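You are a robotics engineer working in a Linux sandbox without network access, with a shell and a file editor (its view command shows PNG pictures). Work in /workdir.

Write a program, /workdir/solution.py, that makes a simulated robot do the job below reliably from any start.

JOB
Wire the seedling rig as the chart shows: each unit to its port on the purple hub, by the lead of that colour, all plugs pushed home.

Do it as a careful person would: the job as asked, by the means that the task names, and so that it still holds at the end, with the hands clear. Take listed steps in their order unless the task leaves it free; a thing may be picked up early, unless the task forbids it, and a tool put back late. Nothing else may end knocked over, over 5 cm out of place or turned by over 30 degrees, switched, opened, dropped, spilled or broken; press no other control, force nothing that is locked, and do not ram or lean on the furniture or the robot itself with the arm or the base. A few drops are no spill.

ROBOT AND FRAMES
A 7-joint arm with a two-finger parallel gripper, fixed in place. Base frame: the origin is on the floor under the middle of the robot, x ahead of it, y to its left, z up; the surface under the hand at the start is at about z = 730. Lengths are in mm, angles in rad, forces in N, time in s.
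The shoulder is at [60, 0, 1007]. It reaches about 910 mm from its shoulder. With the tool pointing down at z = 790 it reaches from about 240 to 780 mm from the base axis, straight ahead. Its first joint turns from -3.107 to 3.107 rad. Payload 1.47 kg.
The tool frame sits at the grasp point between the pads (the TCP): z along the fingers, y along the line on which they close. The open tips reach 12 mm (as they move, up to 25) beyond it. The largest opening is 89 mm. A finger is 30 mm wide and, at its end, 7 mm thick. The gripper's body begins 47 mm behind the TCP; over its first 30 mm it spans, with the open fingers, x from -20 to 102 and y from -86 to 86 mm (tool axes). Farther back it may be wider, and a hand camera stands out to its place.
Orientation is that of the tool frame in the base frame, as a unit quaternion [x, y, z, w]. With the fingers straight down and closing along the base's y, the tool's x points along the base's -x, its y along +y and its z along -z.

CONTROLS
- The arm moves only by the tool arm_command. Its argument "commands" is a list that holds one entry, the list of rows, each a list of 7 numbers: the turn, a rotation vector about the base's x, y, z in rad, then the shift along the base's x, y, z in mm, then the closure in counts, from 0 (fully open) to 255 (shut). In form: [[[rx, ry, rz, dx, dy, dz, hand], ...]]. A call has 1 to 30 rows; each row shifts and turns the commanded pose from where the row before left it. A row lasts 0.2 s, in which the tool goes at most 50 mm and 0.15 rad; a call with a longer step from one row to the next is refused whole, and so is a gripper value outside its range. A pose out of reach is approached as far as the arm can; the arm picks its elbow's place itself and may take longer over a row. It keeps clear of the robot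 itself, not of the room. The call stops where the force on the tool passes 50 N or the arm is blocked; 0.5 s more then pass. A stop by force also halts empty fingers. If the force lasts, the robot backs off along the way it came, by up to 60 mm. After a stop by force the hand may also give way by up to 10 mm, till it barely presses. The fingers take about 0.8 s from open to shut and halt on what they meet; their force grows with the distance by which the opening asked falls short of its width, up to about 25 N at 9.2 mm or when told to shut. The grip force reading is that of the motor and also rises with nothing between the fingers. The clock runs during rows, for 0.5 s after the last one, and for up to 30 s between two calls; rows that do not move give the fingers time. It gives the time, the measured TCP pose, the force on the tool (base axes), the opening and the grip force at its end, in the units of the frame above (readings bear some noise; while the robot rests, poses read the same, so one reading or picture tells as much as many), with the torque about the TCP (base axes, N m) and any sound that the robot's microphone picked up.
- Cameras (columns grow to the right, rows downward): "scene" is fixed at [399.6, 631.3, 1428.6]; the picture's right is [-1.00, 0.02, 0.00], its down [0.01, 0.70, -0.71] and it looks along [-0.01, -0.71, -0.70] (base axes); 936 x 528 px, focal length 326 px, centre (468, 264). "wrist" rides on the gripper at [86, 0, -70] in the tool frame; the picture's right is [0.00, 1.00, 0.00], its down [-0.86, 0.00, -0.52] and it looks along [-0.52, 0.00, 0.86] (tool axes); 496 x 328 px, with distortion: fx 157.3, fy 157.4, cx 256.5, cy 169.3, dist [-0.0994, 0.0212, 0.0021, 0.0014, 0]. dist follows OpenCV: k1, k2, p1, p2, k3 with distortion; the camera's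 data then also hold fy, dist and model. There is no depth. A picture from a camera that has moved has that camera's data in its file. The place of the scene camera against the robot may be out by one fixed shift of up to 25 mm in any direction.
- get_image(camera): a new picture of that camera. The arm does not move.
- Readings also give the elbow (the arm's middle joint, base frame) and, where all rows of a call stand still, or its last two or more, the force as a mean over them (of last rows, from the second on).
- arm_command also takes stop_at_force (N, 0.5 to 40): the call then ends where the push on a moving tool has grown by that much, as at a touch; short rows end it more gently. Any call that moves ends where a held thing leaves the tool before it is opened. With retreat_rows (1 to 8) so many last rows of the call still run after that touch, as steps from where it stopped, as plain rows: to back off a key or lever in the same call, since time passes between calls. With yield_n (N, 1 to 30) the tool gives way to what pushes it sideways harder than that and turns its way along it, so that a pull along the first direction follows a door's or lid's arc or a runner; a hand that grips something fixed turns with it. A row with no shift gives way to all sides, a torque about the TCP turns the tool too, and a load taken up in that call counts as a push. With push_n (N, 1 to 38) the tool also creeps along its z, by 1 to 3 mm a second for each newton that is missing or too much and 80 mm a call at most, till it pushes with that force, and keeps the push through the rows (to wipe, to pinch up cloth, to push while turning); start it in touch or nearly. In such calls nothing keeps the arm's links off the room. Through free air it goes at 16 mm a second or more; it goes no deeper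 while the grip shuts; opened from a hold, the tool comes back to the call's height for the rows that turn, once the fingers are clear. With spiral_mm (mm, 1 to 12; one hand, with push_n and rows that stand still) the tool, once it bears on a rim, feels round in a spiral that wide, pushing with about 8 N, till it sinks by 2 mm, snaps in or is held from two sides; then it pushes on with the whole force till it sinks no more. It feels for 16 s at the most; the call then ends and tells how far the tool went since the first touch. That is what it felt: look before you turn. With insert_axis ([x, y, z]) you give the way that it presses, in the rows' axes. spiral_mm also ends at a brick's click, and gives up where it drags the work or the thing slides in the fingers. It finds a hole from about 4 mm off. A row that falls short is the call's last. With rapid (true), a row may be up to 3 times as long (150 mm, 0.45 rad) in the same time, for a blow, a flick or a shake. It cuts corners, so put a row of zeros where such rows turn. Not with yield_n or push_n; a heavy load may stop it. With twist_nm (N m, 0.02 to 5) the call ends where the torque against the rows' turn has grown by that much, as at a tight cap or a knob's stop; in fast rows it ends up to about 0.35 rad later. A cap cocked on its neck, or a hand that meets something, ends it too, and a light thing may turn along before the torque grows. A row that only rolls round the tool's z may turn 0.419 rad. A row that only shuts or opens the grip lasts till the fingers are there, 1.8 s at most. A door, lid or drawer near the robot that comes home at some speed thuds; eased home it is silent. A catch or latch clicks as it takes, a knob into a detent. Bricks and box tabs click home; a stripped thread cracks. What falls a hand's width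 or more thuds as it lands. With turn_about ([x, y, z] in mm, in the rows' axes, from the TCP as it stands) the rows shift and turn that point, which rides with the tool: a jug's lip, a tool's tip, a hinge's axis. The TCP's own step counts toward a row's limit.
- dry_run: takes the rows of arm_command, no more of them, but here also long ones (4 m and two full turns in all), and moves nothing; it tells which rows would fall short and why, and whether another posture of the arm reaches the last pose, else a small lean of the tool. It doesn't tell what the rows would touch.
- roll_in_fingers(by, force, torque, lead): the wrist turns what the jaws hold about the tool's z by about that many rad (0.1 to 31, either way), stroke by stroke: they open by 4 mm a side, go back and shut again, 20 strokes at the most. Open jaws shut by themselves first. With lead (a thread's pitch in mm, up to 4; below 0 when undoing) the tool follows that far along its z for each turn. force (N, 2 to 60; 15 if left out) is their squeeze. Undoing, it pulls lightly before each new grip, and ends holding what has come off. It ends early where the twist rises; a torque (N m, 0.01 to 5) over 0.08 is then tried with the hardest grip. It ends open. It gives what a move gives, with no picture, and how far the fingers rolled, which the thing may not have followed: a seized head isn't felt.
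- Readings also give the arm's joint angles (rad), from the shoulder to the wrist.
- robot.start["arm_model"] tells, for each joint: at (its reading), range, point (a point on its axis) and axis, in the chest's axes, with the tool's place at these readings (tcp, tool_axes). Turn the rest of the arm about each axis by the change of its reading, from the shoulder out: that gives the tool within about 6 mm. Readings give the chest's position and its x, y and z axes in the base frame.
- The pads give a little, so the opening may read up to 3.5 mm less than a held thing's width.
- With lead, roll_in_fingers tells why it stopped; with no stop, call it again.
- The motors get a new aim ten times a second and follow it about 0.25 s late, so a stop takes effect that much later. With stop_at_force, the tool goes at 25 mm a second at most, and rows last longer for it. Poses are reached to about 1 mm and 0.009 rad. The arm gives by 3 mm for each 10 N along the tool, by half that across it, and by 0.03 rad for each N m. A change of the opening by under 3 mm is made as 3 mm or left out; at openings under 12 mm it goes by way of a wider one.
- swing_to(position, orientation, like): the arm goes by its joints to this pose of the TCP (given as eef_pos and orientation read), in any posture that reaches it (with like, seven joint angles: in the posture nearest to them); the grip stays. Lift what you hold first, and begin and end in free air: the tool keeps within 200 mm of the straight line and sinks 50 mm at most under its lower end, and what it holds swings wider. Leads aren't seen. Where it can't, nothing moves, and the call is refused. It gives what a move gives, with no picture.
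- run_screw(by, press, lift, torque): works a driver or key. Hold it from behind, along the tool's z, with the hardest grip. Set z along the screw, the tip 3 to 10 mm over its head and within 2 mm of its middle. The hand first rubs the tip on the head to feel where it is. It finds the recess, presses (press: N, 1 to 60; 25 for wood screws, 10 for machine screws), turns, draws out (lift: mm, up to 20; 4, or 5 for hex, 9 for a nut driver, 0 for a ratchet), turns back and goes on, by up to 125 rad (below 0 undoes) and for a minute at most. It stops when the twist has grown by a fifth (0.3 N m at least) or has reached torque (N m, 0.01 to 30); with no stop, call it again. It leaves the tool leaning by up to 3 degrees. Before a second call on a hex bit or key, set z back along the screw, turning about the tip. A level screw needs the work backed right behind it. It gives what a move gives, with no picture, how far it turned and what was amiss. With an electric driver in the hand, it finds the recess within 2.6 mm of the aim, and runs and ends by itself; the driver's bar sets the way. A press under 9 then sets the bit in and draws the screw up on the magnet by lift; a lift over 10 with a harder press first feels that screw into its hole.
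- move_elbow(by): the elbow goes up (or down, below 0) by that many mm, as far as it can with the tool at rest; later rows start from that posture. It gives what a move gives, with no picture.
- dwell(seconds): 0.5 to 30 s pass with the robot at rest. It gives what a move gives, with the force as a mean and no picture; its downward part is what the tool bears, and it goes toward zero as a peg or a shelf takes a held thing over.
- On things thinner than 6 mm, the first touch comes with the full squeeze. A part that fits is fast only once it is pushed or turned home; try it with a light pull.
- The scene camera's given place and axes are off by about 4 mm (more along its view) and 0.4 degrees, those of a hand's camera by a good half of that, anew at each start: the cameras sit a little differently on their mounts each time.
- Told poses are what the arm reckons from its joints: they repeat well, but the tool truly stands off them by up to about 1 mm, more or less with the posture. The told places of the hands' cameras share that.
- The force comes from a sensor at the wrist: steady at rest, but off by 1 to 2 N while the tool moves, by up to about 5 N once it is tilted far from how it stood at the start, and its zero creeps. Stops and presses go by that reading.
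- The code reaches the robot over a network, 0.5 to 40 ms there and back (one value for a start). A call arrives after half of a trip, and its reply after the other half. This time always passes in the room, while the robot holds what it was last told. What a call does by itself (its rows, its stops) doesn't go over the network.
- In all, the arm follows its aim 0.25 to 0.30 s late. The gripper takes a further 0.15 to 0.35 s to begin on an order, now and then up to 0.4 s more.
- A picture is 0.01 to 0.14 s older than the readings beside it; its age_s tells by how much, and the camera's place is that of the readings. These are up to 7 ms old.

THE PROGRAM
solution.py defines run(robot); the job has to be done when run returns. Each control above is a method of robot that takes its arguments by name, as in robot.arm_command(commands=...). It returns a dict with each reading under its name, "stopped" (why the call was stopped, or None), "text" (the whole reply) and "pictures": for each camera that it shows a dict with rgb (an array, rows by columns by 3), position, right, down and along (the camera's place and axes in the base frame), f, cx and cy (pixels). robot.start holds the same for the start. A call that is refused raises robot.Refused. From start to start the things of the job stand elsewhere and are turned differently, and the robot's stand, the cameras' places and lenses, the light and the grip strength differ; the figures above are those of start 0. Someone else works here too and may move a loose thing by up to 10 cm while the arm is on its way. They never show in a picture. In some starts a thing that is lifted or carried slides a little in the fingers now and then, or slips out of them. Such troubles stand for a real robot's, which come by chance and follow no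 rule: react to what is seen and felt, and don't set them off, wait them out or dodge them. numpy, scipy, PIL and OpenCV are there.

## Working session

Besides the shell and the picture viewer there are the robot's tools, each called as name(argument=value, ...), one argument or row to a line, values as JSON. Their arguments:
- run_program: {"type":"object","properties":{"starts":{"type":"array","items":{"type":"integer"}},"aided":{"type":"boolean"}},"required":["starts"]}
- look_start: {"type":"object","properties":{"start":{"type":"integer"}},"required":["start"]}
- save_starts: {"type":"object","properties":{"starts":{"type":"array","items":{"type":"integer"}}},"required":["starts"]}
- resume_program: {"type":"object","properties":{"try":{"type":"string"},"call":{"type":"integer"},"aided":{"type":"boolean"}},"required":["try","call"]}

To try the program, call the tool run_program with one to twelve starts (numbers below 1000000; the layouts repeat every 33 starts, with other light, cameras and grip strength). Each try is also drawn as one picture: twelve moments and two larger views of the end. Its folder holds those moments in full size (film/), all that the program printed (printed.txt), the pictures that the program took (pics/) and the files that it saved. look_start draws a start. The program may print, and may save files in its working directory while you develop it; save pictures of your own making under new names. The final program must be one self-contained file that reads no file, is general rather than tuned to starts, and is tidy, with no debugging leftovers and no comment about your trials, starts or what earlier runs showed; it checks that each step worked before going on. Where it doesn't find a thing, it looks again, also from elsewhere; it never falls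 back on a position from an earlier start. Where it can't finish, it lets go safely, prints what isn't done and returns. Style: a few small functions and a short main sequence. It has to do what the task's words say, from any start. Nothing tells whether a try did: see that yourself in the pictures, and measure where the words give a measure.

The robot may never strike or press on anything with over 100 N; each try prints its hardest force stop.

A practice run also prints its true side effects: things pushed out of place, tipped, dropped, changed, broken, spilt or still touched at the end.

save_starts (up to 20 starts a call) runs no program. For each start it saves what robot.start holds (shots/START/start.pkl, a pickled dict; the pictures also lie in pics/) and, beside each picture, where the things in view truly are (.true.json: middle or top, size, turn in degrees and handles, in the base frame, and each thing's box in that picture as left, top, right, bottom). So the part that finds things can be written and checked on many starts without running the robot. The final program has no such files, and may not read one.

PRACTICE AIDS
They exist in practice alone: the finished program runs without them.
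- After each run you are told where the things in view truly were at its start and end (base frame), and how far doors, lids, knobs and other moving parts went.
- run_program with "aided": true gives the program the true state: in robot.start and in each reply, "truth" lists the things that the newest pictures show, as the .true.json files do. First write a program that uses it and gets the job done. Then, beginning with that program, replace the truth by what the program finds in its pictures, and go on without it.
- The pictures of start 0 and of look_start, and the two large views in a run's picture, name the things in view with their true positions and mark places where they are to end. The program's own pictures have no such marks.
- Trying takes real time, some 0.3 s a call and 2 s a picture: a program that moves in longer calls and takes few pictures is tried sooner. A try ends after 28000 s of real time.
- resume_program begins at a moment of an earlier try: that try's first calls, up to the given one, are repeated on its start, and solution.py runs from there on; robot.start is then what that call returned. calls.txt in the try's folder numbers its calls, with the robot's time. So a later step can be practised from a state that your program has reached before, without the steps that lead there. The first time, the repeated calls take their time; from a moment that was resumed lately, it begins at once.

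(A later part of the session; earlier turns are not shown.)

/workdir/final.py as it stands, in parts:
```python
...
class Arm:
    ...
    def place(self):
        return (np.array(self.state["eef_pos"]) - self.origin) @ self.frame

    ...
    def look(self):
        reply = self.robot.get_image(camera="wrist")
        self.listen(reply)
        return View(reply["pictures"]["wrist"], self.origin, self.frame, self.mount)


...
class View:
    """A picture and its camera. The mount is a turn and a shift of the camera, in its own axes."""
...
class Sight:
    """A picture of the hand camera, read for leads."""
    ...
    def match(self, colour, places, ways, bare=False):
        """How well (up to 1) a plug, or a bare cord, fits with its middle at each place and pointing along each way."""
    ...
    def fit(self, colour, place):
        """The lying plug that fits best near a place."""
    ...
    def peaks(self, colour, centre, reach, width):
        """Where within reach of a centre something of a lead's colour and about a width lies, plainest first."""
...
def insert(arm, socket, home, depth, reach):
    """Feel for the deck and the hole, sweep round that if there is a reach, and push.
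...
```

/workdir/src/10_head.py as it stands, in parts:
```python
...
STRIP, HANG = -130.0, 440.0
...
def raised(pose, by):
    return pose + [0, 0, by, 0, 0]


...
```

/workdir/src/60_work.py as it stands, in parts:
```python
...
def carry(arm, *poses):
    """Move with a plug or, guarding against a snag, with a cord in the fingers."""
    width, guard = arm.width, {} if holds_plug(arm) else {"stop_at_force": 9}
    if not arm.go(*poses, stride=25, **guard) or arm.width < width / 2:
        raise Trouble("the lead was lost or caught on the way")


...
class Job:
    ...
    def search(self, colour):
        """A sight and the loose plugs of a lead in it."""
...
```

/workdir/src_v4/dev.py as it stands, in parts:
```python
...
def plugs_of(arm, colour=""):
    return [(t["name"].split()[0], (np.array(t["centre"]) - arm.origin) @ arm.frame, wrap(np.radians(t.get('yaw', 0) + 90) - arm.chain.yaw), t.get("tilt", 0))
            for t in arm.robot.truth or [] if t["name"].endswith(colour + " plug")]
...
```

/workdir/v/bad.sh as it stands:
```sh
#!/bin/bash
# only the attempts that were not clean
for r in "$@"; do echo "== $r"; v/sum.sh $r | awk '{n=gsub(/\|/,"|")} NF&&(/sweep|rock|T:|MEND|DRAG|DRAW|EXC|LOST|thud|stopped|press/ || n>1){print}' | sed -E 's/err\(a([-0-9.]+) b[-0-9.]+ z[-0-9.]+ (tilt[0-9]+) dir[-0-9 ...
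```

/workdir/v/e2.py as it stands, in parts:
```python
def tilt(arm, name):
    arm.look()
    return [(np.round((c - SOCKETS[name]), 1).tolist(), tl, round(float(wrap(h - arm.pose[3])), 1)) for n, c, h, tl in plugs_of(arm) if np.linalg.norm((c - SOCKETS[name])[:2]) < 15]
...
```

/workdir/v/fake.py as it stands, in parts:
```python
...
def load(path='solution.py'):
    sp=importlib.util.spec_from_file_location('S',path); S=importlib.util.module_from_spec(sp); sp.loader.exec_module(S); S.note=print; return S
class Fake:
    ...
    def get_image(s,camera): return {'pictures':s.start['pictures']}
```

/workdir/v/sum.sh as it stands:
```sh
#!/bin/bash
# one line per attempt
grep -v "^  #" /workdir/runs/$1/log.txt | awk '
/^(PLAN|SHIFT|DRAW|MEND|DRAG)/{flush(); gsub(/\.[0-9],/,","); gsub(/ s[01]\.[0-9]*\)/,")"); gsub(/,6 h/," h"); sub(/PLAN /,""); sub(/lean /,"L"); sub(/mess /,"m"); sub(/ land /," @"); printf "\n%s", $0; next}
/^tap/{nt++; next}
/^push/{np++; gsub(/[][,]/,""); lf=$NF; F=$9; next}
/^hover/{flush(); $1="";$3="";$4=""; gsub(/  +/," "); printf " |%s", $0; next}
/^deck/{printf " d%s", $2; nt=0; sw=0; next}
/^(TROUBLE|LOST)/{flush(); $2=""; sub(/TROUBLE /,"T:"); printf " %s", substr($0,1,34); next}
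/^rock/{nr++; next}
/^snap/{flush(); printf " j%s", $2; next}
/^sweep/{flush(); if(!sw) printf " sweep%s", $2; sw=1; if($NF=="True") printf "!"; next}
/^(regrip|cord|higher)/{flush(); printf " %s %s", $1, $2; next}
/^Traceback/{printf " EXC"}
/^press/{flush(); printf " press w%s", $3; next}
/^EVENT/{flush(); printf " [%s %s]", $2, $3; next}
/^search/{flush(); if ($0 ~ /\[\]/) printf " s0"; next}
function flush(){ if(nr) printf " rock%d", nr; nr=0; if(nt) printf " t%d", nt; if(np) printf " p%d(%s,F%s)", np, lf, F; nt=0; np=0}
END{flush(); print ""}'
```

```bash
cd /workdir && grep -n -B6 -A5 "^hang" runs/021_start13/log.txt | head -30 | cut -c1-200; sed -n 1,5p runs/021_start13/calls.txt
```

```text
34-  #30 arm_c 1  t 55.1 real 67 [217.1, 329.5, 774.0] F [0.9, 0.0, 0.3] w 17.3 q [1.5, 0.74, -0.35, 1.74, 0.06, 1.6, 2.9]  
35-  #31 arm_c 13 {'stop_at_force': 3} t 58.5 real 69 [216.9, 329.5, 756.0] F [0.3, -0.3, 0.7] w 17.3 q [1.49, 0.77, -0.34, 1.74, 0.07, 1.56, 2.9]  stopped in row 13: the force on the tool changed by 
36-touch [-0.86, 0.06, -2.11]
37-  #32 arm_c 1  t 59.2 real 70 [218.3, 330.1, 757.1] F [0.4, -0.3, 0.2] w 17.3 q [1.49, 0.77, -0.34, 1.74, 0.07, 1.56, 2.89]  
38-  #33 arm_c 1  t 60.4 real 71 [218.3, 330.1, 757.0] F [0.31, -0.32, 0.31] w 11.9 q [1.49, 0.77, -0.34, 1.74, 0.07, 1.56, 2.89]  
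39-  #34 arm_c 26  t 66.2 real 81 [29.2, 446.8, 1171.0] F [-0.2, -0.2, -0.4] w 11.9 q [1.76, -0.04, -0.11, 1.5, -0.01, 1.69, 2.5]  
40:hang [-163.4, 361.4, 441.0, -1.6, 0.0]
41-  #35 arm_c 18  t 70.4 real 89 [256.5, 221.4, 961.2] F [0.0, 0.1, -0.6] w 11.9 q [1.48, -0.71, -0.54, 2.58, -0.37, 1.22, 2.04]  
42-  #36 arm_c 14  t 73.9 real 95 [372.8, 310.2, 856.1] F [0.4, 0.3, -0.6] w 11.9 q [2.09, -0.47, -1.44, 2.75, 0.25, -0.04, 2.09]  
43-  #37 arm_c 2  t 74.8 real 97 [388.2, 300.6, 822.5] F [0.0, 0.1, -0.2] w 11.9 q [2.3, -0.54, -1.72, 2.72, 0.24, -0.13, 1.99]  
44-  #38 arm_c 1  t 75.6 real 98 [386.8, 300.6, 821.2] F [-0.3, 0.0, -0.3] w 11.9 q [2.31, -0.55, -1.72, 2.72, 0.24, -0.13, 1.99]  
45-  #39 arm_c 3  t 76.7 real 100 [386.9, 300.7, 821.3] F [-0.25, -0.01, -0.3] w 11.9 q [2.31, -0.55, -1.72, 2.72, 0.24, -0.13, 1.99]  
--
191-higher 0.5
192-  #123 arm_c 1  t 169.1 real 227 [384.5, 324.0, 801.6] F [-0.41, -0.25, 1.44] w 11.5 q [0.83, 0.23, -0.05, 2.28, 0.02, 0.63, -0.02]  
193-  #124 arm_c 5  t 171.5 real 232 [384.7, 323.6, 820.3] F [0.2, -0.3, -0.9] w 11.9 q [0.83, 0.19, -0.04, 2.27, 0.01, 0.68, -0.01] pop 
194-EVENT #124 pop 
195-  #125 arm_c 30  t 178.2 real 249 [53.0, 441.7, 1169.4] F [0.4, 0.0, -0.6] w 11.9 q [1.14, -0.07, 0.42, 1.53, 0.04, 1.68, 1.54]  
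196-  #126 arm_c 1  t 179.0 real 251 [30.5, 450.0, 1169.0] F [0.2, -0.1, -0.2] w 11.9 q [1.16, -0.04, 0.46, 1.49, 0.02, 1.68, 1.63]  
197:hang [-160.2, 362.7, 439.0, -0.8, -0.0]
198-  #127 arm_c 18  t 183.3 real 261 [258.0, 224.0, 959.4] F [0.2, 0.1, -0.4] w 11.9 q [0.94, -0.59, -0.08, 2.6, -0.05, 1.14, 0.91]  
199-  #128 arm_c 12  t 186.4 real 269 [385.7, 323.5, 857.0] F [0.1, -0.4, -0.2] w 11.9 q [1.05, 0.12, -0.27, 2.24, 0.04, 0.78, -0.04]  
200-  #129 arm_c 2  t 187.5 real 271 [381.0, 327.9, 822.9] F [0.0, -0.1, 0.0] w 11.9 q [1.05, 0.19, -0.25, 2.27, 0.07, 0.68, -0.04]  
201-  #130 arm_c 1  t 189.1 real 274 [380.4, 329.1, 822.9] F [0.1, -0.3, -0.3] w 11.9 q [1.05, 0.19, -0.25, 2.27, 0.07, 0.68, -0.04]  
202-  #131 arm_c 1  t 189.8 real 276 [380.5, 328.4, 822.7] F [-0.1, -0.1, -0.2] w 11.9 q [1.04, 0.2, -0.25, 2.26, 0.08, 0.7, -0.05]  
--
275-higher 0.2
276-  #174 arm_c 1  t 236.2 real 358 [384.7, 323.9, 800.9] F [-0.91, 0.54, 0.17] w 11.9 q [0.72, 0.24, 0.07, 2.28, -0.02, 0.63, 0.01]  
277-  #175 arm_c 5  t 237.7 real 362 [385.6, 323.2, 821.1] F [0.1, -0.1, -0.2] w 11.9 q [0.72, 0.19, 0.07, 2.27, -0.02, 0.68, 0.01] pop 
278-EVENT #175 pop 
1 1.6 s arm_command
2 6.1 s swing_to
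3 8.3 s swing_to
4 8.3 s get_image
5 10.7 s swing_to
```

```bash
cd /workdir && cat > v/e1.py <<'EOF'
def where(arm, tag, colour="red"):
    arm.robot.get_image(camera="scene")
    print(tag, arm.robot.last["clock"], np.round(arm.pose, 1).tolist(), [(np.round(c).astype(int).tolist(), t) for n, c, h, t in plugs_of(arm, colour) if np.linalg.norm(c - arm.place) > 60])
def experiment(arm):
    pose = arm.pose
    x, y, heading = -163.4, 282, -1.64
    carry(arm, raised(pose, 15), np.r_[pose[:2], HANG, (pose[3] + heading) / 2, 0], np.array([x, y + 80, HANG, heading, 0]))
    for i in range(5):
        where(arm, "hang")
    arm.look()
    arm.robot.dwell(seconds=4)
    where(arm, "late")
    for yy, z in ((335, 390), (302, 330), (240, 305), (180, 280), (110, 255), (42, 230), (-10, 200)):
        carry(arm, np.array([x, yy, z, heading, 0]))
        where(arm, "trail")
EOF
python3 v/mk.py 021_start13 255 v/e1.py
```

```text
(no output)
```

resume_program(
  try="021_start13",
  call=33,
  aided=true,
)

```text
start 13: the program ran to its end; ended at 79 s after 23 calls; force stops 0; side effects: seedling red lead b is still touched; picture: runs/022_start13/film.png
truly, at the start (base frame, mm): red lead middle [222.0, 434.0, 738.0]; red plug middle [176.0, 321.0, 736.0], turned 167.0 degrees; red plug middle [213.0, 312.0, 736.0], turned 167.0 degrees; yellow lead middle [605.0, 143.0, 732.0]; yellow plug middle [509.0, 66.0, 736.0], turned 138.0 degrees; yellow plug middle [537.0, 41.0, 736.0], turned 138.0 degrees; blue lead middle [767.0, 40.0, 732.0]; blue plug middle [671.0, -37.0, 736.0], turned 138.0 degrees; blue plug middle [699.0, -62.0, 736.0], turned 138.0 degrees; green lead middle [206.0, 544.0, 732.0]; green plug middle [88.0, 506.0, 736.0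], turned 117.0 degrees; green plug middle [105.0, 472.0, 736.0], turned 117.0 degrees; black lead middle [80.0, 576.0, 732.0]; black plug middle [-33.0, 534.0, 736.0], turned 119.0 degrees; black plug middle [-15.0, 501.0, 736.0], turned 119.0 degrees; white lead middle [677.0, 103.0, 732.0]
truly, at the end (base frame, mm): red lead middle [198.0, 306.0, 809.0]; red plug middle [52.0, 429.0, 736.0], turned 48.0 degrees; red plug middle [287.0, 191.0, 902.0], turned -140.0 degrees; yellow lead middle [605.0, 143.0, 732.0]; yellow plug middle [509.0, 66.0, 736.0], turned 138.0 degrees; yellow plug middle [537.0, 41.0, 736.0], turned 138.0 degrees; blue lead middle [767.0, 40.0, 732.0]; blue plug middle [671.0, -37.0, 736.0], turned 138.0 degrees; blue plug middle [699.0, -62.0, 736.0], turned 138.0 degrees; green lead middle [206.0, 544.0, 732.0]; green plug middle [88.0, 506.0, 736.0], turned 117.0 degrees; green plug middle [105.0, 472.0, 736.0], turned 117.0 degrees; black lead middle [80.0, 576.0, 732.0]; black plug middle [-33.0, 534.0, 736.0], turned 119.0 degrees; black plug middle [-15.0, 501.0, 736.0], turned 119.0 degrees; white lead middle [677.0, 103.0, 732.0]
hang 66.1 [-163.9, 362.4, 440.9, -1.6, 0.0] [([-184, 382, 45], 9)]
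hang 66.1 [-163.9, 362.4, 440.9, -1.6, 0.0] [([-184, 382, 45], 9)]
hang 66.1 [-163.9, 362.4, 440.9, -1.6, 0.0] [([-184, 382, 45], 9)]
hang 66.1 [-163.9, 362.4, 440.9, -1.6, 0.0] [([-184, 382, 45], 10)]
hang 66.1 [-163.9, 362.4, 440.9, -1.6, 0.0] [([-183, 383, 45], 10)]
late 70.7 [-163.9, 362.4, 440.9, -1.6, 0.0] [([-164, 413, 41], 4)]
trail 71.9 [-163.7, 335.6, 390.2, -1.6, 0.0] [([-159, 420, 24], 17)]
trail 73.0 [-164.2, 302.5, 331.0, -1.6, 0.0] [([-144, 417, 14], 59)]
trail 74.2 [-163.9, 240.5, 305.2, -1.6, 0.0] [([-155, 404, 8], 74)]
trail 75.4 [-163.9, 180.2, 281.2, -1.6, 0.0] [([-155, 404, 8], 75)]
trail 76.6 [-163.9, 110.5, 256.0, -1.6, 0.0] [([-157, 401, 7], 81)]
trail 77.7 [-163.6, 42.3, 231.4, -1.6, 0.0] [([-158, 374, 7], 83)]
trail 78.9 [-163.7, -8.9, 201.2, -1.6, 0.0] [([-160, 333, 6], 90)]
```

```bash
cd /workdir && cat > v/e1.py <<'EOF'
def where(arm, colour="red"):
    arm.robot.get_image(camera="scene")
    return [np.round(c - arm.place).astype(int).tolist()[:2] for n, c, h, t in plugs_of(arm, colour) if np.linalg.norm(c - arm.place) > 60]
def experiment(arm):
    pose = arm.pose
    x, y, heading = -163.4, 282, -1.64
    carry(arm, raised(pose, 15), np.r_[pose[:2], HANG, (pose[3] + heading) / 2, 0], np.array([x, y + 80, HANG, heading, 0]))
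    for wait in (0.5, 3, 5):
        arm.robot.dwell(seconds=wait)
        out = []
        for i in range(5):
            out.append(where(arm)); arm.robot.dwell(seconds=0.5)
        print(arm.robot.last["clock"], out)
EOF
python3 v/mk.py 021_start13 255 v/e1.py
```

```text
(no output)
```

resume_program(
  try="021_start13",
  call=33,
  aided=true,
)

```text
start 13: the program ran to its end; ended at 91 s after 34 calls; force stops 0; side effects: seedling red lead b is still touched; picture: runs/023_start13/film.png
truly, at the start (base frame, mm): red lead middle [222.0, 434.0, 738.0]; red plug middle [176.0, 321.0, 736.0], turned 167.0 degrees; red plug middle [213.0, 312.0, 736.0], turned 167.0 degrees; yellow lead middle [605.0, 143.0, 732.0]; yellow plug middle [509.0, 66.0, 736.0], turned 138.0 degrees; yellow plug middle [537.0, 41.0, 736.0], turned 138.0 degrees; blue lead middle [767.0, 40.0, 732.0]; blue plug middle [671.0, -37.0, 736.0], turned 138.0 degrees; blue plug middle [699.0, -62.0, 736.0], turned 138.0 degrees; green lead middle [206.0, 544.0, 732.0]; green plug middle [88.0, 506.0, 736.0], turned 117.0 degrees; green plug middle [105.0, 472.0, 736.0], turned 117.0 degrees; black lead middle [80.0, 576.0, 732.0]; black plug middle [-33.0, 534.0, 736.0], turned 119.0 degrees; black plug middle [-15.0, 501.0, 736.0], turned 119.0 degrees; white lead middle [677.0, 103.0, 732.0]
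truly, at the end (base frame, mm): red lead middle [0.0, 491.0, 993.0]; red plug middle [-8.0, 483.0, 771.0], turned 55.0 degrees; red plug middle [24.0, 451.0, 1143.0], turned -141.0 degrees; yellow lead middle [605.0, 143.0, 732.0]; yellow plug middle [509.0, 66.0, 736.0], turned 138.0 degrees; yellow plug middle [537.0, 41.0, 736.0], turned 138.0 degrees; blue lead middle [767.0, 40.0, 732.0]; blue plug middle [671.0, -37.0, 736.0], turned 138.0 degrees; blue plug middle [699.0, -62.0, 736.0], turned 138.0 degrees; green lead middle [206.0, 544.0, 732.0]; green plug middle [88.0, 506.0, 736.0], turned 117.0 degrees; green plug middle [105.0, 472.0, 736.0], turned 117.0 degrees; black lead middle [80.0, 576.0, 732.0]; black plug middle [-33.0, 534.0, 736.0], turned 119.0 degrees; black plug middle [-15.0, 501.0, 736.0], turned 119.0 degrees; white lead middle [677.0, 103.0, 732.0]
72.2 [[[-11, 35]], [[-6, 42]], [[-2, 47]], [[0, 51]], [[0, 51]]]
80.8 [[[0, 51]], [[0, 51]], [[0, 51]], [[0, 51]], [[0, 51]]]
91.4 [[[0, 51]], [[0, 51]], [[0, 51]], [[0, 51]], [[0, 51]]]
```

```bash
cd /workdir && cat > v/t21.py <<'EOF'
# near-miss candidates in search pictures
import pickle,sys,re,glob,numpy as np,cv2
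sys.path.insert(0,'/workdir')
import final as S
from scipy.spatial.transform import Rotation
def sight(D,i):
    e=D['log'][i]
    class A: pass
    a=A(); a.tint=D['tint']; st=e['state']
    a.place=(np.array(st['eef_pos'])-D['origin'])@D['frame']; a.axes=D['frame'].T@Rotation.from_quat(st['orientation']).as_matrix(); a.width=st['grip_width']
    return S.Sight(a,S.View(e['pic'],D['origin'],D['frame'],D['mount']))
def truth(D,i):
    return [(t['name'].split()[0],(np.array(t['centre'])-D['origin'])@D['frame'],t.get('tilt',0)) for t in D['log'][i]['truth'] or [] if t['name'].endswith(' plug')]
if __name__=='__main__':
  out=[]
  for run in sorted(glob.glob(f'/workdir/runs/{sys.argv[1]}_start*')):
    D=pickle.load(open(run+'/data.pkl','rb'))
    for l in open(run+'/log.txt'):
        m=re.match(r'search (\w+) (\d+) \[(.*?), (.*?)\] \[\]',l)
        if not m: continue
        col,i,spot=m[1],int(m[2]),np.array([float(m[3]),float(m[4]),0]); s=sight(D,i); T=truth(D,i); found=[]
        for p in sorted((s.fit(col,pl) for pl in s.peaks(col,spot,200,12)[:10]),key=lambda p:-p.score):
            if p.score>0.6 and all(np.linalg.norm(p.place-o.place)>11 for o in found):
                found.append(p); d=min([(np.linalg.norm(c-p.place),n,t) for n,c,t in T] or [(99,'',0)])
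                out.append((run[14:],i,col,p,d))
  pickle.dump(out,open('/workdir/v/near.pkl','wb'))
  print(len(out))
EOF
time python3 v/t21.py 021 && python3 - <<'EOF'
import pickle,sys,numpy as np,collections
sys.path.insert(0,'/workdir'); import final
out=pickle.load(open('/workdir/v/near.pkl','rb'))
seen=[]
for run,i,col,p,d in sorted(out,key=lambda o:-o[3].score):
    k=(run,col,tuple(np.round(p.place[:2]/25)))
    if k in seen: continue
    seen.append(k)
    if p.score>0.66: print(run[4:],i,col,p.place.round().astype(int).tolist(),round(p.score,2),'TRUE' if d[0]<12 and d[1]==col else f'- {d[1]} {d[0]:.0f}')
EOF
```

```text
156
start7 79 red [-73, 269, 6] 0.82 TRUE
start15 68 black [-72, 161, 6] 0.82 TRUE
start24 125 white [-129, -204, 6] 0.82 - black 167
start15 11 red [-141, 255, 6] 0.81 TRUE
start24 91 white [-90, -14, 6] 0.81 - red 107
start13 77 black [-144, -139, 6] 0.8 TRUE
start24 129 white [-151, 141, 6] 0.8 - yellow 161
start17 45 white [-120, -76, 6] 0.8 - red 161
start3 21 yellow [-175, 111, 6] 0.8 - yellow 144
start13 42 white [-149, 215, 6] 0.8 - yellow 189
start5 52 black [-63, 108, 6] 0.8 TRUE
start15 39 green [-67, 3, 6] 0.8 TRUE
start24 91 white [-170, 76, 6] 0.79 - blue 114
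start15 94 green [-2, 150, 18] 0.79 - black 6
start3 21 yellow [-75, 122, 6] 0.79 - yellow 88
start15 36 green [-75, 34, 6] 0.78 TRUE
start13 73 black [-145, -134, 6] 0.78 TRUE
start13 13 red [26, 26, 18] 0.77 - red 41
start3 21 yellow [-193, 118, 6] 0.76 - yellow 137
start3 21 yellow [-97, 108, 6] 0.76 - yellow 107
start7 119 red [-48, 232, 6] 0.75 - red 45
start24 67 white [-137, -248, 6] 0.75 - red 307
start1 21 yellow [-116, -140, 6] 0.75 TRUE
start1 24 yellow [-66, -207, 6] 0.74 - yellow 85
start24 77 white [-110, 84, 6] 0.74 - blue 92
start24 73 white [-138, -249, 6] 0.74 - red 308
start24 81 white [-124, 80, 6] 0.74 - blue 96
start24 41 white [-105, 119, 6] 0.74 - blue 65
start24 77 white [-128, 302, 6] 0.74 - blue 108
start1 21 yellow [9, -252, 6] 0.73 - yellow 169
start24 66 white [-78, -99, 6] 0.71 - red 151
start1 23 yellow [-66, -164, 6] 0.71 - yellow 56
start24 129 white [-112, 30, 6] 0.71 - red 121
start24 44 white [-101, 143, 6] 0.7 - blue 43
start13 45 white [-72, -3, 6] 0.7 - red 89
start24 130 white [-152, 135, 6] 0.69 - yellow 162
start24 84 white [-128, 90, 6] 0.69 - blue 86
start3 21 yellow [-119, 100, 6] 0.69 - yellow 127
start15 36 green [17, 158, 18] 0.69 - black 27
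start15 13 red [-115, 177, 6] 0.69 - red 83
start1 23 yellow [-112, -126, 6] 0.69 TRUE
start1 23 yellow [-11, -228, 6] 0.69 - yellow 138
start24 55 white [-138, -89, 6] 0.68 - red 183
start24 66 white [-125, -137, 6] 0.67 - red 207
start1 21 yellow [-57, -178, 6] 0.67 - yellow 71
start24 129 white [-81, -10, 6] 0.67 - blue 93
start24 44 white [-179, 177, 6] 0.67 - blue 65
start24 121 white [-70, -184, 6] 0.66 - black 112
real	1m13.106s
user	1m13.230s
sys	0m1.190s
```

```bash
cd /workdir && grep -n -B5 "not where" runs/021_start7/log.txt | grep -v "^--" | head -24 | cut -c1-230; grep -n -A8 "DRAW OUT red" runs/021_start7/log.txt | head -14 | cut -c1-200
```

```text
275-  #170 arm_c 6  t 248.6 real 331 [196.0, 328.9, 891.3] F [-0.9, -0.9, -0.2] w 11.9 q [0.99, 0.52, -0.53, 2.29, -1.94, -1.38, 0.3]  
276-  #171 arm_c 24  t 254.0 real 343 [353.7, 457.4, 856.8] F [-0.4, -0.8, 0.4] w 11.9 q [1.1, 0.39, -0.26, 1.9, -2.53, -0.37, -0.72]  
277-  #172 arm_c 2  t 254.9 real 346 [363.1, 452.0, 836.8] F [-9.3, 1.8, 20.4] w 11.9 q [0.85, 0.41, -0.03, 1.95, -2.45, -0.28, -0.9]  
278-  #173 arm_c 16  t 258.8 real 355 [194.6, 373.6, 820.4] F [-0.4, -0.5, -0.1] w 11.9 q [1.62, 0.48, -0.52, 1.91, -2.82, -0.83, -0.18]  
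279-  #174 arm_c 11 {'stop_at_force': 3} t 261.6 real 361 [195.0, 373.7, 770.2] F [-0.3, -0.5, -0.4] w 11.9 q [1.57, 0.58, -0.47, 1.93, -2.76, -0.72, -0.23]  
280:TROUBLE red the hand is not where it was sent
300-  #190 arm_c 7  t 284.0 real 390 [188.2, 396.8, 890.3] F [0.1, -0.4, -0.4] w 11.9 q [1.03, 0.19, 0.71, 2.31, -1.11, 1.38, 2.5]  
301-  #191 arm_c 25  t 289.6 real 403 [358.1, 455.4, 857.0] F [-0.2, -0.1, -0.2] w 11.9 q [1.24, 0.22, -0.21, 2.28, 1.07, 0.23, 1.85]  
302-  #192 arm_c 2  t 290.6 real 405 [368.4, 451.8, 833.8] F [-9.7, 1.2, 16.0] w 11.9 q [1.15, 0.28, -0.14, 2.24, 1.28, 0.24, 1.6]  
303-  #193 arm_c 18  t 294.8 real 414 [134.8, 389.2, 819.9] F [-0.6, -0.4, -0.6] w 11.9 q [1.36, 0.02, 0.02, 2.5, 0.0, 0.63, 2.17]  
304-  #194 arm_c 11 {'stop_at_force': 3} t 297.6 real 419 [135.5, 389.5, 778.3] F [-0.5, -0.4, -0.8] w 11.9 q [1.46, 0.13, -0.08, 2.52, 0.02, 0.5, 2.15]  stopped in row 11: the force on the tool changed by as much as was asked; th
305:TROUBLE red the hand is not where it was sent
325-  #210 arm_c 7  t 318.1 real 449 [162.1, 376.4, 890.5] F [0.1, 0.4, -0.3] w 11.5 q [1.01, 0.14, 0.8, 2.37, -1.05, 1.39, 2.52]  
326-  #211 arm_c 25  t 323.7 real 462 [359.6, 455.6, 857.2] F [-0.5, -0.1, -0.1] w 11.5 q [1.22, 0.22, -0.19, 2.28, 1.05, 0.23, 1.86]  
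327-  #212 arm_c 2  t 324.7 real 464 [371.9, 452.5, 835.2] F [-7.3, 3.5, 15.8] w 11.9 q [1.12, 0.28, -0.12, 2.24, 1.28, 0.23, 1.59]  
328-  #213 arm_c 18  t 328.9 real 474 [131.8, 394.8, 819.6] F [-0.4, 0.0, -0.7] w 11.9 q [1.34, 0.03, 0.05, 2.48, -0.01, 0.63, 2.18]  
329-  #214 arm_c 11 {'stop_at_force': 3} t 331.5 real 480 [132.0, 395.1, 781.6] F [-0.8, 0.0, -0.4] w 11.9 q [1.43, 0.14, -0.04, 2.5, 0.0, 0.51, 2.18]  stopped in row 10: the force on the tool changed by as much as was asked; the 
330:TROUBLE red the hand is not where it was sent
368-  #243 arm_c 7  t 367.8 real 535 [163.4, 392.7, 890.2] F [0.4, 0.0, -0.4] w 11.9 q [1.19, -0.03, 0.57, 2.54, -1.23, 1.09, 2.41]  
369-  #244 arm_c 24  t 373.4 real 545 [365.2, 454.5, 855.8] F [-0.5, -0.4, -0.5] w 11.9 q [0.7, 0.24, 0.24, 2.23, 0.91, 0.38, 1.61]  
370-  #245 arm_c 2  t 374.4 real 547 [377.3, 452.4, 833.6] F [-7.5, 2.0, 16.4] w 11.9 q [0.71, 0.31, 0.21, 2.19, 1.03, 0.38, 1.46]  
371-  #246 arm_c 19  t 378.8 real 556 [118.1, 407.8, 819.3] F [-0.4, -0.2, -0.9] w 11.9 q [0.97, 0.07, 0.46, 2.45, -0.05, 0.63, 2.24]  
372-  #247 arm_c 11 {'stop_at_force': 3} t 381.4 real 562 [118.3, 408.2, 780.9] F [-0.3, -0.2, -0.3] w 11.9 q [0.99, 0.18, 0.43, 2.46, -0.15, 0.52, 2.32]  stopped in row 11: the force on the tool changed by as much as was asked; t
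373:TROUBLE red the hand is not where it was sent
226:DRAW OUT red C 282.0 True
227-  #135 swing   t 185.3 real 251 [420.3, 291.8, 889.7] F [0.0, -0.5, -0.4] w 23.4 q [0.46, 0.08, 0.23, 2.19, -0.03, 0.88, -0.08]  
228-  #136 arm_c 2  t 187.0 real 253 [420.7, 291.3, 846.1] F [-0.8, -0.5, -0.5] w 23.4 q [0.46, 0.15, 0.23, 2.23, -0.06, 0.76, -0.07]  
229-  #137 arm_c 6 {'stop_at_force': 8} t 189.4 real 254 [421.1, 290.9, 801.8] F [-0.3, -0.4, 0.0] w 23.4 q [0.53, 0.25, 0.15, 2.26, -0.07, 0.64, -0.06]  
230-higher 0.5
231-  #138 arm_c 1  t 190.8 real 256 [421.3, 290.8, 801.9] F [-0.1, -0.59, 0.0] w 11.9 q [0.53, 0.25, 0.15, 2.26, -0.07, 0.64, -0.06]  
232-  #139 arm_c 5  t 192.3 real 259 [421.0, 291.6, 821.8] F [-0.2, -0.4, -0.7] w 11.9 q [0.53, 0.21, 0.16, 2.25, -0.06, 0.69, -0.07] pop 
233-EVENT #139 pop 
234-  #140 arm_c 30  t 199.0 real 275 [88.9, 410.3, 1170.7] F [-0.6, -0.2, -0.4] w 0.0 q [0.72, -0.23, 0.66, 1.64, 0.14, 1.68, 1.36] thud stopped in row 30: the held thing left the tool; the commanded
--
1673:DRAW OUT red C -238.0 True
1674-  #1035 swing   t 1382.3 real 2217 [420.3, 291.7, 889.1] F [-1.1, 0.5, -0.9] w 23.4 q [0.47, 0.08, 0.21, 2.19, -0.02, 0.88, -0.09]  
1675-  #1036 arm_c 2  t 1383.3 real 2218 [420.9, 290.8, 846.3] F [-1.0, 0.7, -0.7] w 23.4 q [0.48, 0.16, 0.2, 2.23, -0.04, 0.76, -0.08]  
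1676-  #1037 arm_c 6 {'stop_at_force': 8} t 1385.7 real 2220 [420.6, 291.1, 801.7] F [-1.0, 0.6, -1.1] w 23.4 q [0.48, 0.25, 0.2, 2.26, -0.08, 0.64, -0.05]  
```

```bash
cd /workdir && n=$(grep -n "sticks" runs/021_start7/log.txt | head -1 | cut -d: -f1); sed -n "$((n-75)),$((n+3))p" runs/021_start7/log.txt | grep -v "arm_c 1  t" | cut -c1-170 | awk 'NR<14 || NR>26'; sed -n "$((n+4)),$((n+12))p" runs/021_start7/log.txt | cut -c1-150
```

```text
  #95 arm_c 2  t 143.5 real 192 [349.3, 468.4, 812.6] F [-0.1, 0.0, 0.1] w 11.9 q [1.93, 1.19, -1.19, 1.42, -2.59, -0.83, 1.01]  
  #96 arm_c 7 {'stop_at_force': 3} t 145.1 real 195 [348.8, 468.3, 810.3] F [-0.1, -0.1, 0.4] w 11.9 q [1.93, 1.2, -1.19, 1.42, -2.59, -0.83, 1.01]  stopped in row 5: the
tap [-0.05, -0.06, -0.44]
  #97 arm_c 2  t 146.0 real 196 [352.1, 467.9, 812.3] F [0.0, -0.2, 0.0] w 11.9 q [1.92, 1.19, -1.19, 1.42, -2.59, -0.83, 1.0]  
  #98 arm_c 7 {'stop_at_force': 3} t 147.5 real 198 [352.2, 468.1, 810.7] F [0.1, 0.0, 0.6] w 11.9 q [1.92, 1.2, -1.19, 1.42, -2.58, -0.83, 1.0]  stopped in row 5: the fo
tap [0.09, -0.21, -0.04]
  #99 arm_c 2  t 148.5 real 200 [347.6, 468.5, 813.0] F [0.3, -0.1, 0.3] w 11.9 q [1.94, 1.19, -1.2, 1.42, -2.59, -0.84, 1.01]  
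  #100 arm_c 8 {'stop_at_force': 3} t 150.2 real 203 [347.3, 468.1, 809.6] F [0.2, -0.5, 0.5] w 11.9 q [1.94, 1.2, -1.2, 1.42, -2.58, -0.83, 1.01]  stopped in row 6: the 
tap [-0.19, -0.34, -1.14]
push [73.67, 198.87, 79.62, 2.29, -0.66] [-0.1, -0.3, 0.6] left 14.9
push [73.6, 198.94, 79.62, 2.29, -0.66] [-0.6, -0.3, 2.6] left 14.9
push [73.17, 198.8, 78.72, 2.29, -0.66] [-1.0, -0.4, 3.7] left 14.0
push [73.03, 198.8, 78.32, 2.29, -0.67] [-0.9, -0.3, 5.2] left 13.7
push [79.02, 191.64, 78.42, 2.3, -0.45] [0.4, 0.5, 5.6] left 9.1
rock 2.5
push [77.9, 193.06, 77.32, 2.3, -0.5] [2.3, -0.8, 4.3] left 8.8
push [77.97, 192.99, 77.42, 2.3, -0.49] [0.7, 0.2, 5.8] left 8.9
rock 2.5
push [77.47, 193.91, 76.62, 2.3, -0.54] [2.2, -1.3, 5.8] left 9.0
rock 2.5
push [76.7, 194.12, 75.92, 2.3, -0.58] [2.5, -1.0, 5.7] left 9.2
rock 2.5
push [76.06, 194.76, 75.02, 2.29, -0.62] [3.5, -1.7, 5.8] left 9.3
rock 2.5
push [75.71, 195.4, 74.12, 2.29, -0.67] [4.6, -2.1, 6.3] left 9.6
rock 2.5
push [75.36, 195.9, 73.02, 2.29, -0.71] [4.0, -3.7, 5.3] left 9.6
rock 2.5
push [74.86, 196.39, 72.02, 2.29, -0.76] [4.1, -3.6, 5.7] left 9.9
rock 2.5
push [74.79, 197.03, 71.12, 2.29, -0.81] [3.8, -3.7, 6.9] left 10.4
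rock -2.5
push [75.57, 195.82, 72.02, 2.29, -0.77] [2.7, -2.3, 5.6] left 10.1
rock -2.5
push [76.34, 194.62, 72.92, 2.29, -0.72] [2.8, -1.6, 5.4] left 9.7
rock -2.5
push [77.54, 193.56, 73.32, 2.29, -0.67] [0.5, -1.3, 5.5] left 8.8
  #125 arm_c 5 {'stop_at_force': 3} t 170.0 real 236 [354.0, 467.1, 802.0] F [2.5, 0.5, -0.8] w 11.9 q [1.94, 1.22, -1.21, 1.44, -2.55, -0.81, 0.99]  stopped in row 2: th
TROUBLE red the pin sticks in the mouth of the hole
  #127 arm_c 6  t 172.9 real 239 [345.0, 466.3, 894.5] F [-0.2, 0.2, -0.2] w 23.4 q [1.95, 1.1, -1.3, 1.37, -2.61, -0.98, 0.93]  
  #128 swing   t 175.5 real 241 [-179.7, 555.3, 1432.2] F [-0.9, -1.0, 1.0] w 23.4 q [1.77, -0.1, 0.04, 1.6, -1.45, -0.09, 1.22]  
  #129 swing   t 178.3 real 243 [88.2, 352.1, 894.5] F [-0.4, -0.5, -0.5] w 23.4 q [1.73, -0.33, -0.14, 2.62, -0.33, 0.83, 1.52]  
  #130 pic wrist 14 
search red 14 [-130.0, 267.0] [] T(91,178,57 t0)
  #131 swing   t 181.4 real 247 [525.2, -12.6, 894.3] F [-0.1, -0.4, -0.4] w 23.4 q [-0.02, -0.03, -0.03, 2.36, 0.12, 0.63, -0.43]  
  #132 pic wrist 15 
search red 15 [-80.0, -300.0] [] T(91,178,57 t0)
  #133 swing   t 183.1 real 249 [352.7, 144.6, 894.4] F [-0.2, -0.4, -0.3] w 23.4 q [0.28, -0.49, 0.1, 2.75, 0.3, 0.77, -1.11]  
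  #134 pic wrist 16 
search red 16 [-90.0, 0.0] [] T(91,178,57 t0)
```

```bash
cd /workdir && cat > v/t22.py <<'EOF'
import sys,re,glob,numpy as np,collections
G=collections.defaultdict(list)
for run in sorted(glob.glob(f'/workdir/runs/{sys.argv[1]}_start*')):
    col=None; st=0
    for l in open(run+'/log.txt'):
        w=l.split()
        if l.startswith('PLAN'): col=w[1]
        elif l.startswith('DRAW'): col=w[2]
        elif l.startswith('hover'):
            m=re.search(r'tilt(\d+)',l); tilt=int(m[1]) if m else -1; st=1
        elif l.startswith('push') and st:
            F=float(re.findall(r'\[(.*?)\]',l)[1].split(',')[2]); left=float(w[-1])
            if F>6:
                depth=10 if col in('white','black') else 14
                if left<depth+2-1.8: G[(depth,'tilt>4' if tilt>4 else 'ok' if tilt>=0 else '?')].append(left); st=0
for k in sorted(G): print(k,len(G[k]),np.sort(G[k]).round(1).tolist())
EOF
python3 v/t22.py 021
```

```text
(10, '?') 34 [8.2, 8.3, 8.7, 8.9, 8.9, 8.9, 9.0, 9.0, 9.0, 9.1, 9.1, 9.1, 9.1, 9.2, 9.2, 9.2, 9.2, 9.2, 9.2, 9.2, 9.2, 9.2, 9.3, 9.3, 9.3, 9.3, 9.3, 9.4, 9.4, 9.4, 9.4, 9.4, 9.5, 9.5]
(10, 'ok') 31 [7.9, 8.0, 8.2, 8.2, 8.3, 8.4, 8.4, 8.6, 8.9, 8.9, 9.0, 9.0, 9.0, 9.0, 9.1, 9.1, 9.1, 9.1, 9.2, 9.2, 9.2, 9.2, 9.3, 9.3, 9.3, 9.3, 9.3, 9.4, 9.4, 9.6, 9.7]
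(10, 'tilt>4') 2 [9.6, 9.7]
(14, 'ok') 101 [5.7, 7.4, 7.5, 7.5, 7.5, 7.5, 7.5, 7.6, 7.6, 7.6, 7.7, 7.7, 7.7, 7.7, 7.7, 7.7, 7.7, 7.7, 7.7, 7.8, 7.8, 7.8, 7.8, 7.8, 7.8, 7.9, 7.9, 7.9, 7.9, 7.9, 7.9, 7.9, 7.9, 8.0, 8.0, 8.0, 8.0, 8.0, 8.0, 8.0, 8.0, 8.0, 8.0, 8.0, 8.0, 8.0, 8.1, 8.1, 8.1, 8.1, 8.1, 8.1, 8.1, 8.2, 8.2, 8.2, 8.2, 8.2, 8.2, 8.2, 8.2, 8.2, 8.3, 8.3, 8.3, 8.4, 8.5, 8.5, 8.6, 8.6, 8.8, 8.8, 8.9, 8.9, 8.9, 8.9, 9.0, 9.1, 9.1, 10.8, 10.9, 11.0, 11.0, 11.1, 11.2, 11.2, 11.2, 11.2, 11.2, 11.2, 11.2, 11.3, 11.3, 11.4, 11.5, 11.5, 11.5, 11.5, 11.6, 11.7, 11.7]
(14, 'tilt>4') 11 [8.8, 11.6, 11.8, 12.2, 12.3, 12.3, 12.7, 12.7, 12.9, 13.0, 13.6]
```

```bash
cd /workdir && grep -n -A12 "DRAW OUT white P1 -326" runs/021_start24/log.txt | cut -c1-250 | sed -E 's/ q \[[^]]*\]//' | tail -9; W=300 v/bad.sh 021_start13 | grep -a -B2 -A3 MEND | head -24; grep -h "^EVENT.*stopped" runs/0{16,21}_start*/log.txt | cut -c1-110 | sed -E 's/#[0-9]+//; s/row [0-9]+/row/' | sort | uniq -c
```

```text
1427-  #876 arm_c 1  t 1124.0 real 1943 [519.3, 263.1, 846.7] F [-0.6, 0.1, -1.0] w 23.6  
1428-  #877 arm_c 1  t 1124.7 real 1944 [520.2, 262.7, 845.6] F [-1.0, -0.2, -0.7] w 23.6  
1429-  #878 arm_c 6 {'stop_at_force': 8} t 1127.1 real 1949 [520.0, 262.5, 801.0] F [-0.8, -0.2, -0.9] w 23.6  
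1430-higher -0.3
1431-  #879 arm_c 1  t 1128.7 real 1953 [520.1, 262.1, 801.8] F [-0.57, -0.3, -0.47] w 12.7  
1432-  #880 arm_c 5  t 1130.6 real 1959 [520.1, 261.5, 815.7] F [0.8, -1.9, -1.2] w 11.6  stopped in row 5: the held thing left the tool; the commanded pose is now the measured one
1433-EVENT #880  stopped in row 5: the held thing left the tool; the commanded pose is now the measured one
1434-  #881 arm_c 30  t 1137.3 real 1978 [645.3, -90.9, 1168.9] F [-1.0, 0.1, -1.0] w 6.1 pop 
1435-EVENT #881 pop 
black P2 (-147,465 h2.88) L58 @150.0 | 63 tilt1 d2.5 rock1 t8 p13(6.4,F13.4) [snap] p1(3.4,F8.5) j3.0 s0+ LOST 
DRAW OUT black P2 150.0 True higher 0.3 [stopped] [pop] | 68 tilt10 d-8.3 T: the plug sits wrong in the fing
MEND AIR
MEND D press w2.5 p19(11.6,F30.5)
MEND FAN
MEND P1 press w2.5 p19(11.4,F30.7)
MEND TANK
MEND B press w2.5 p19(11.5,F31.3)
MEND LIGHT
MEND A press w2.5 p20(11.4,F31.5)
MEND SOIL
MEND C press w3.2 p21(11.9,F30.3)
black P2 (-143,-111 h1.02) L58 m0.1 @150.0 | 71 tilt23 d1.3 rock14 t4 p38(1.6,F21.3) rg11.9 p13(6.7,F21.7) | 72 tilt15 d6.2 T: the plug sits wrong in the fing s0 s0
black P2 (-143,-131 h1.68) L58 m0.05 @150.0 T: the arm can't bring the plug th s0 s0 LOST 
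DRAG black 80 (-83,-14 h-0.79) cord 2.2
      3 EVENT   stopped in row: the held thing left the tool; the commanded pose is now the measured one
      1 EVENT  pop stopped in row: the held thing left the tool; the commanded pose is now the measured one
      1 EVENT  snap stopped in row: the force on the tool passed its limit at 50 N (the readings are from after 
      1 EVENT  thud stopped in row: the held thing left the tool; the commanded pose is now the measured one
```

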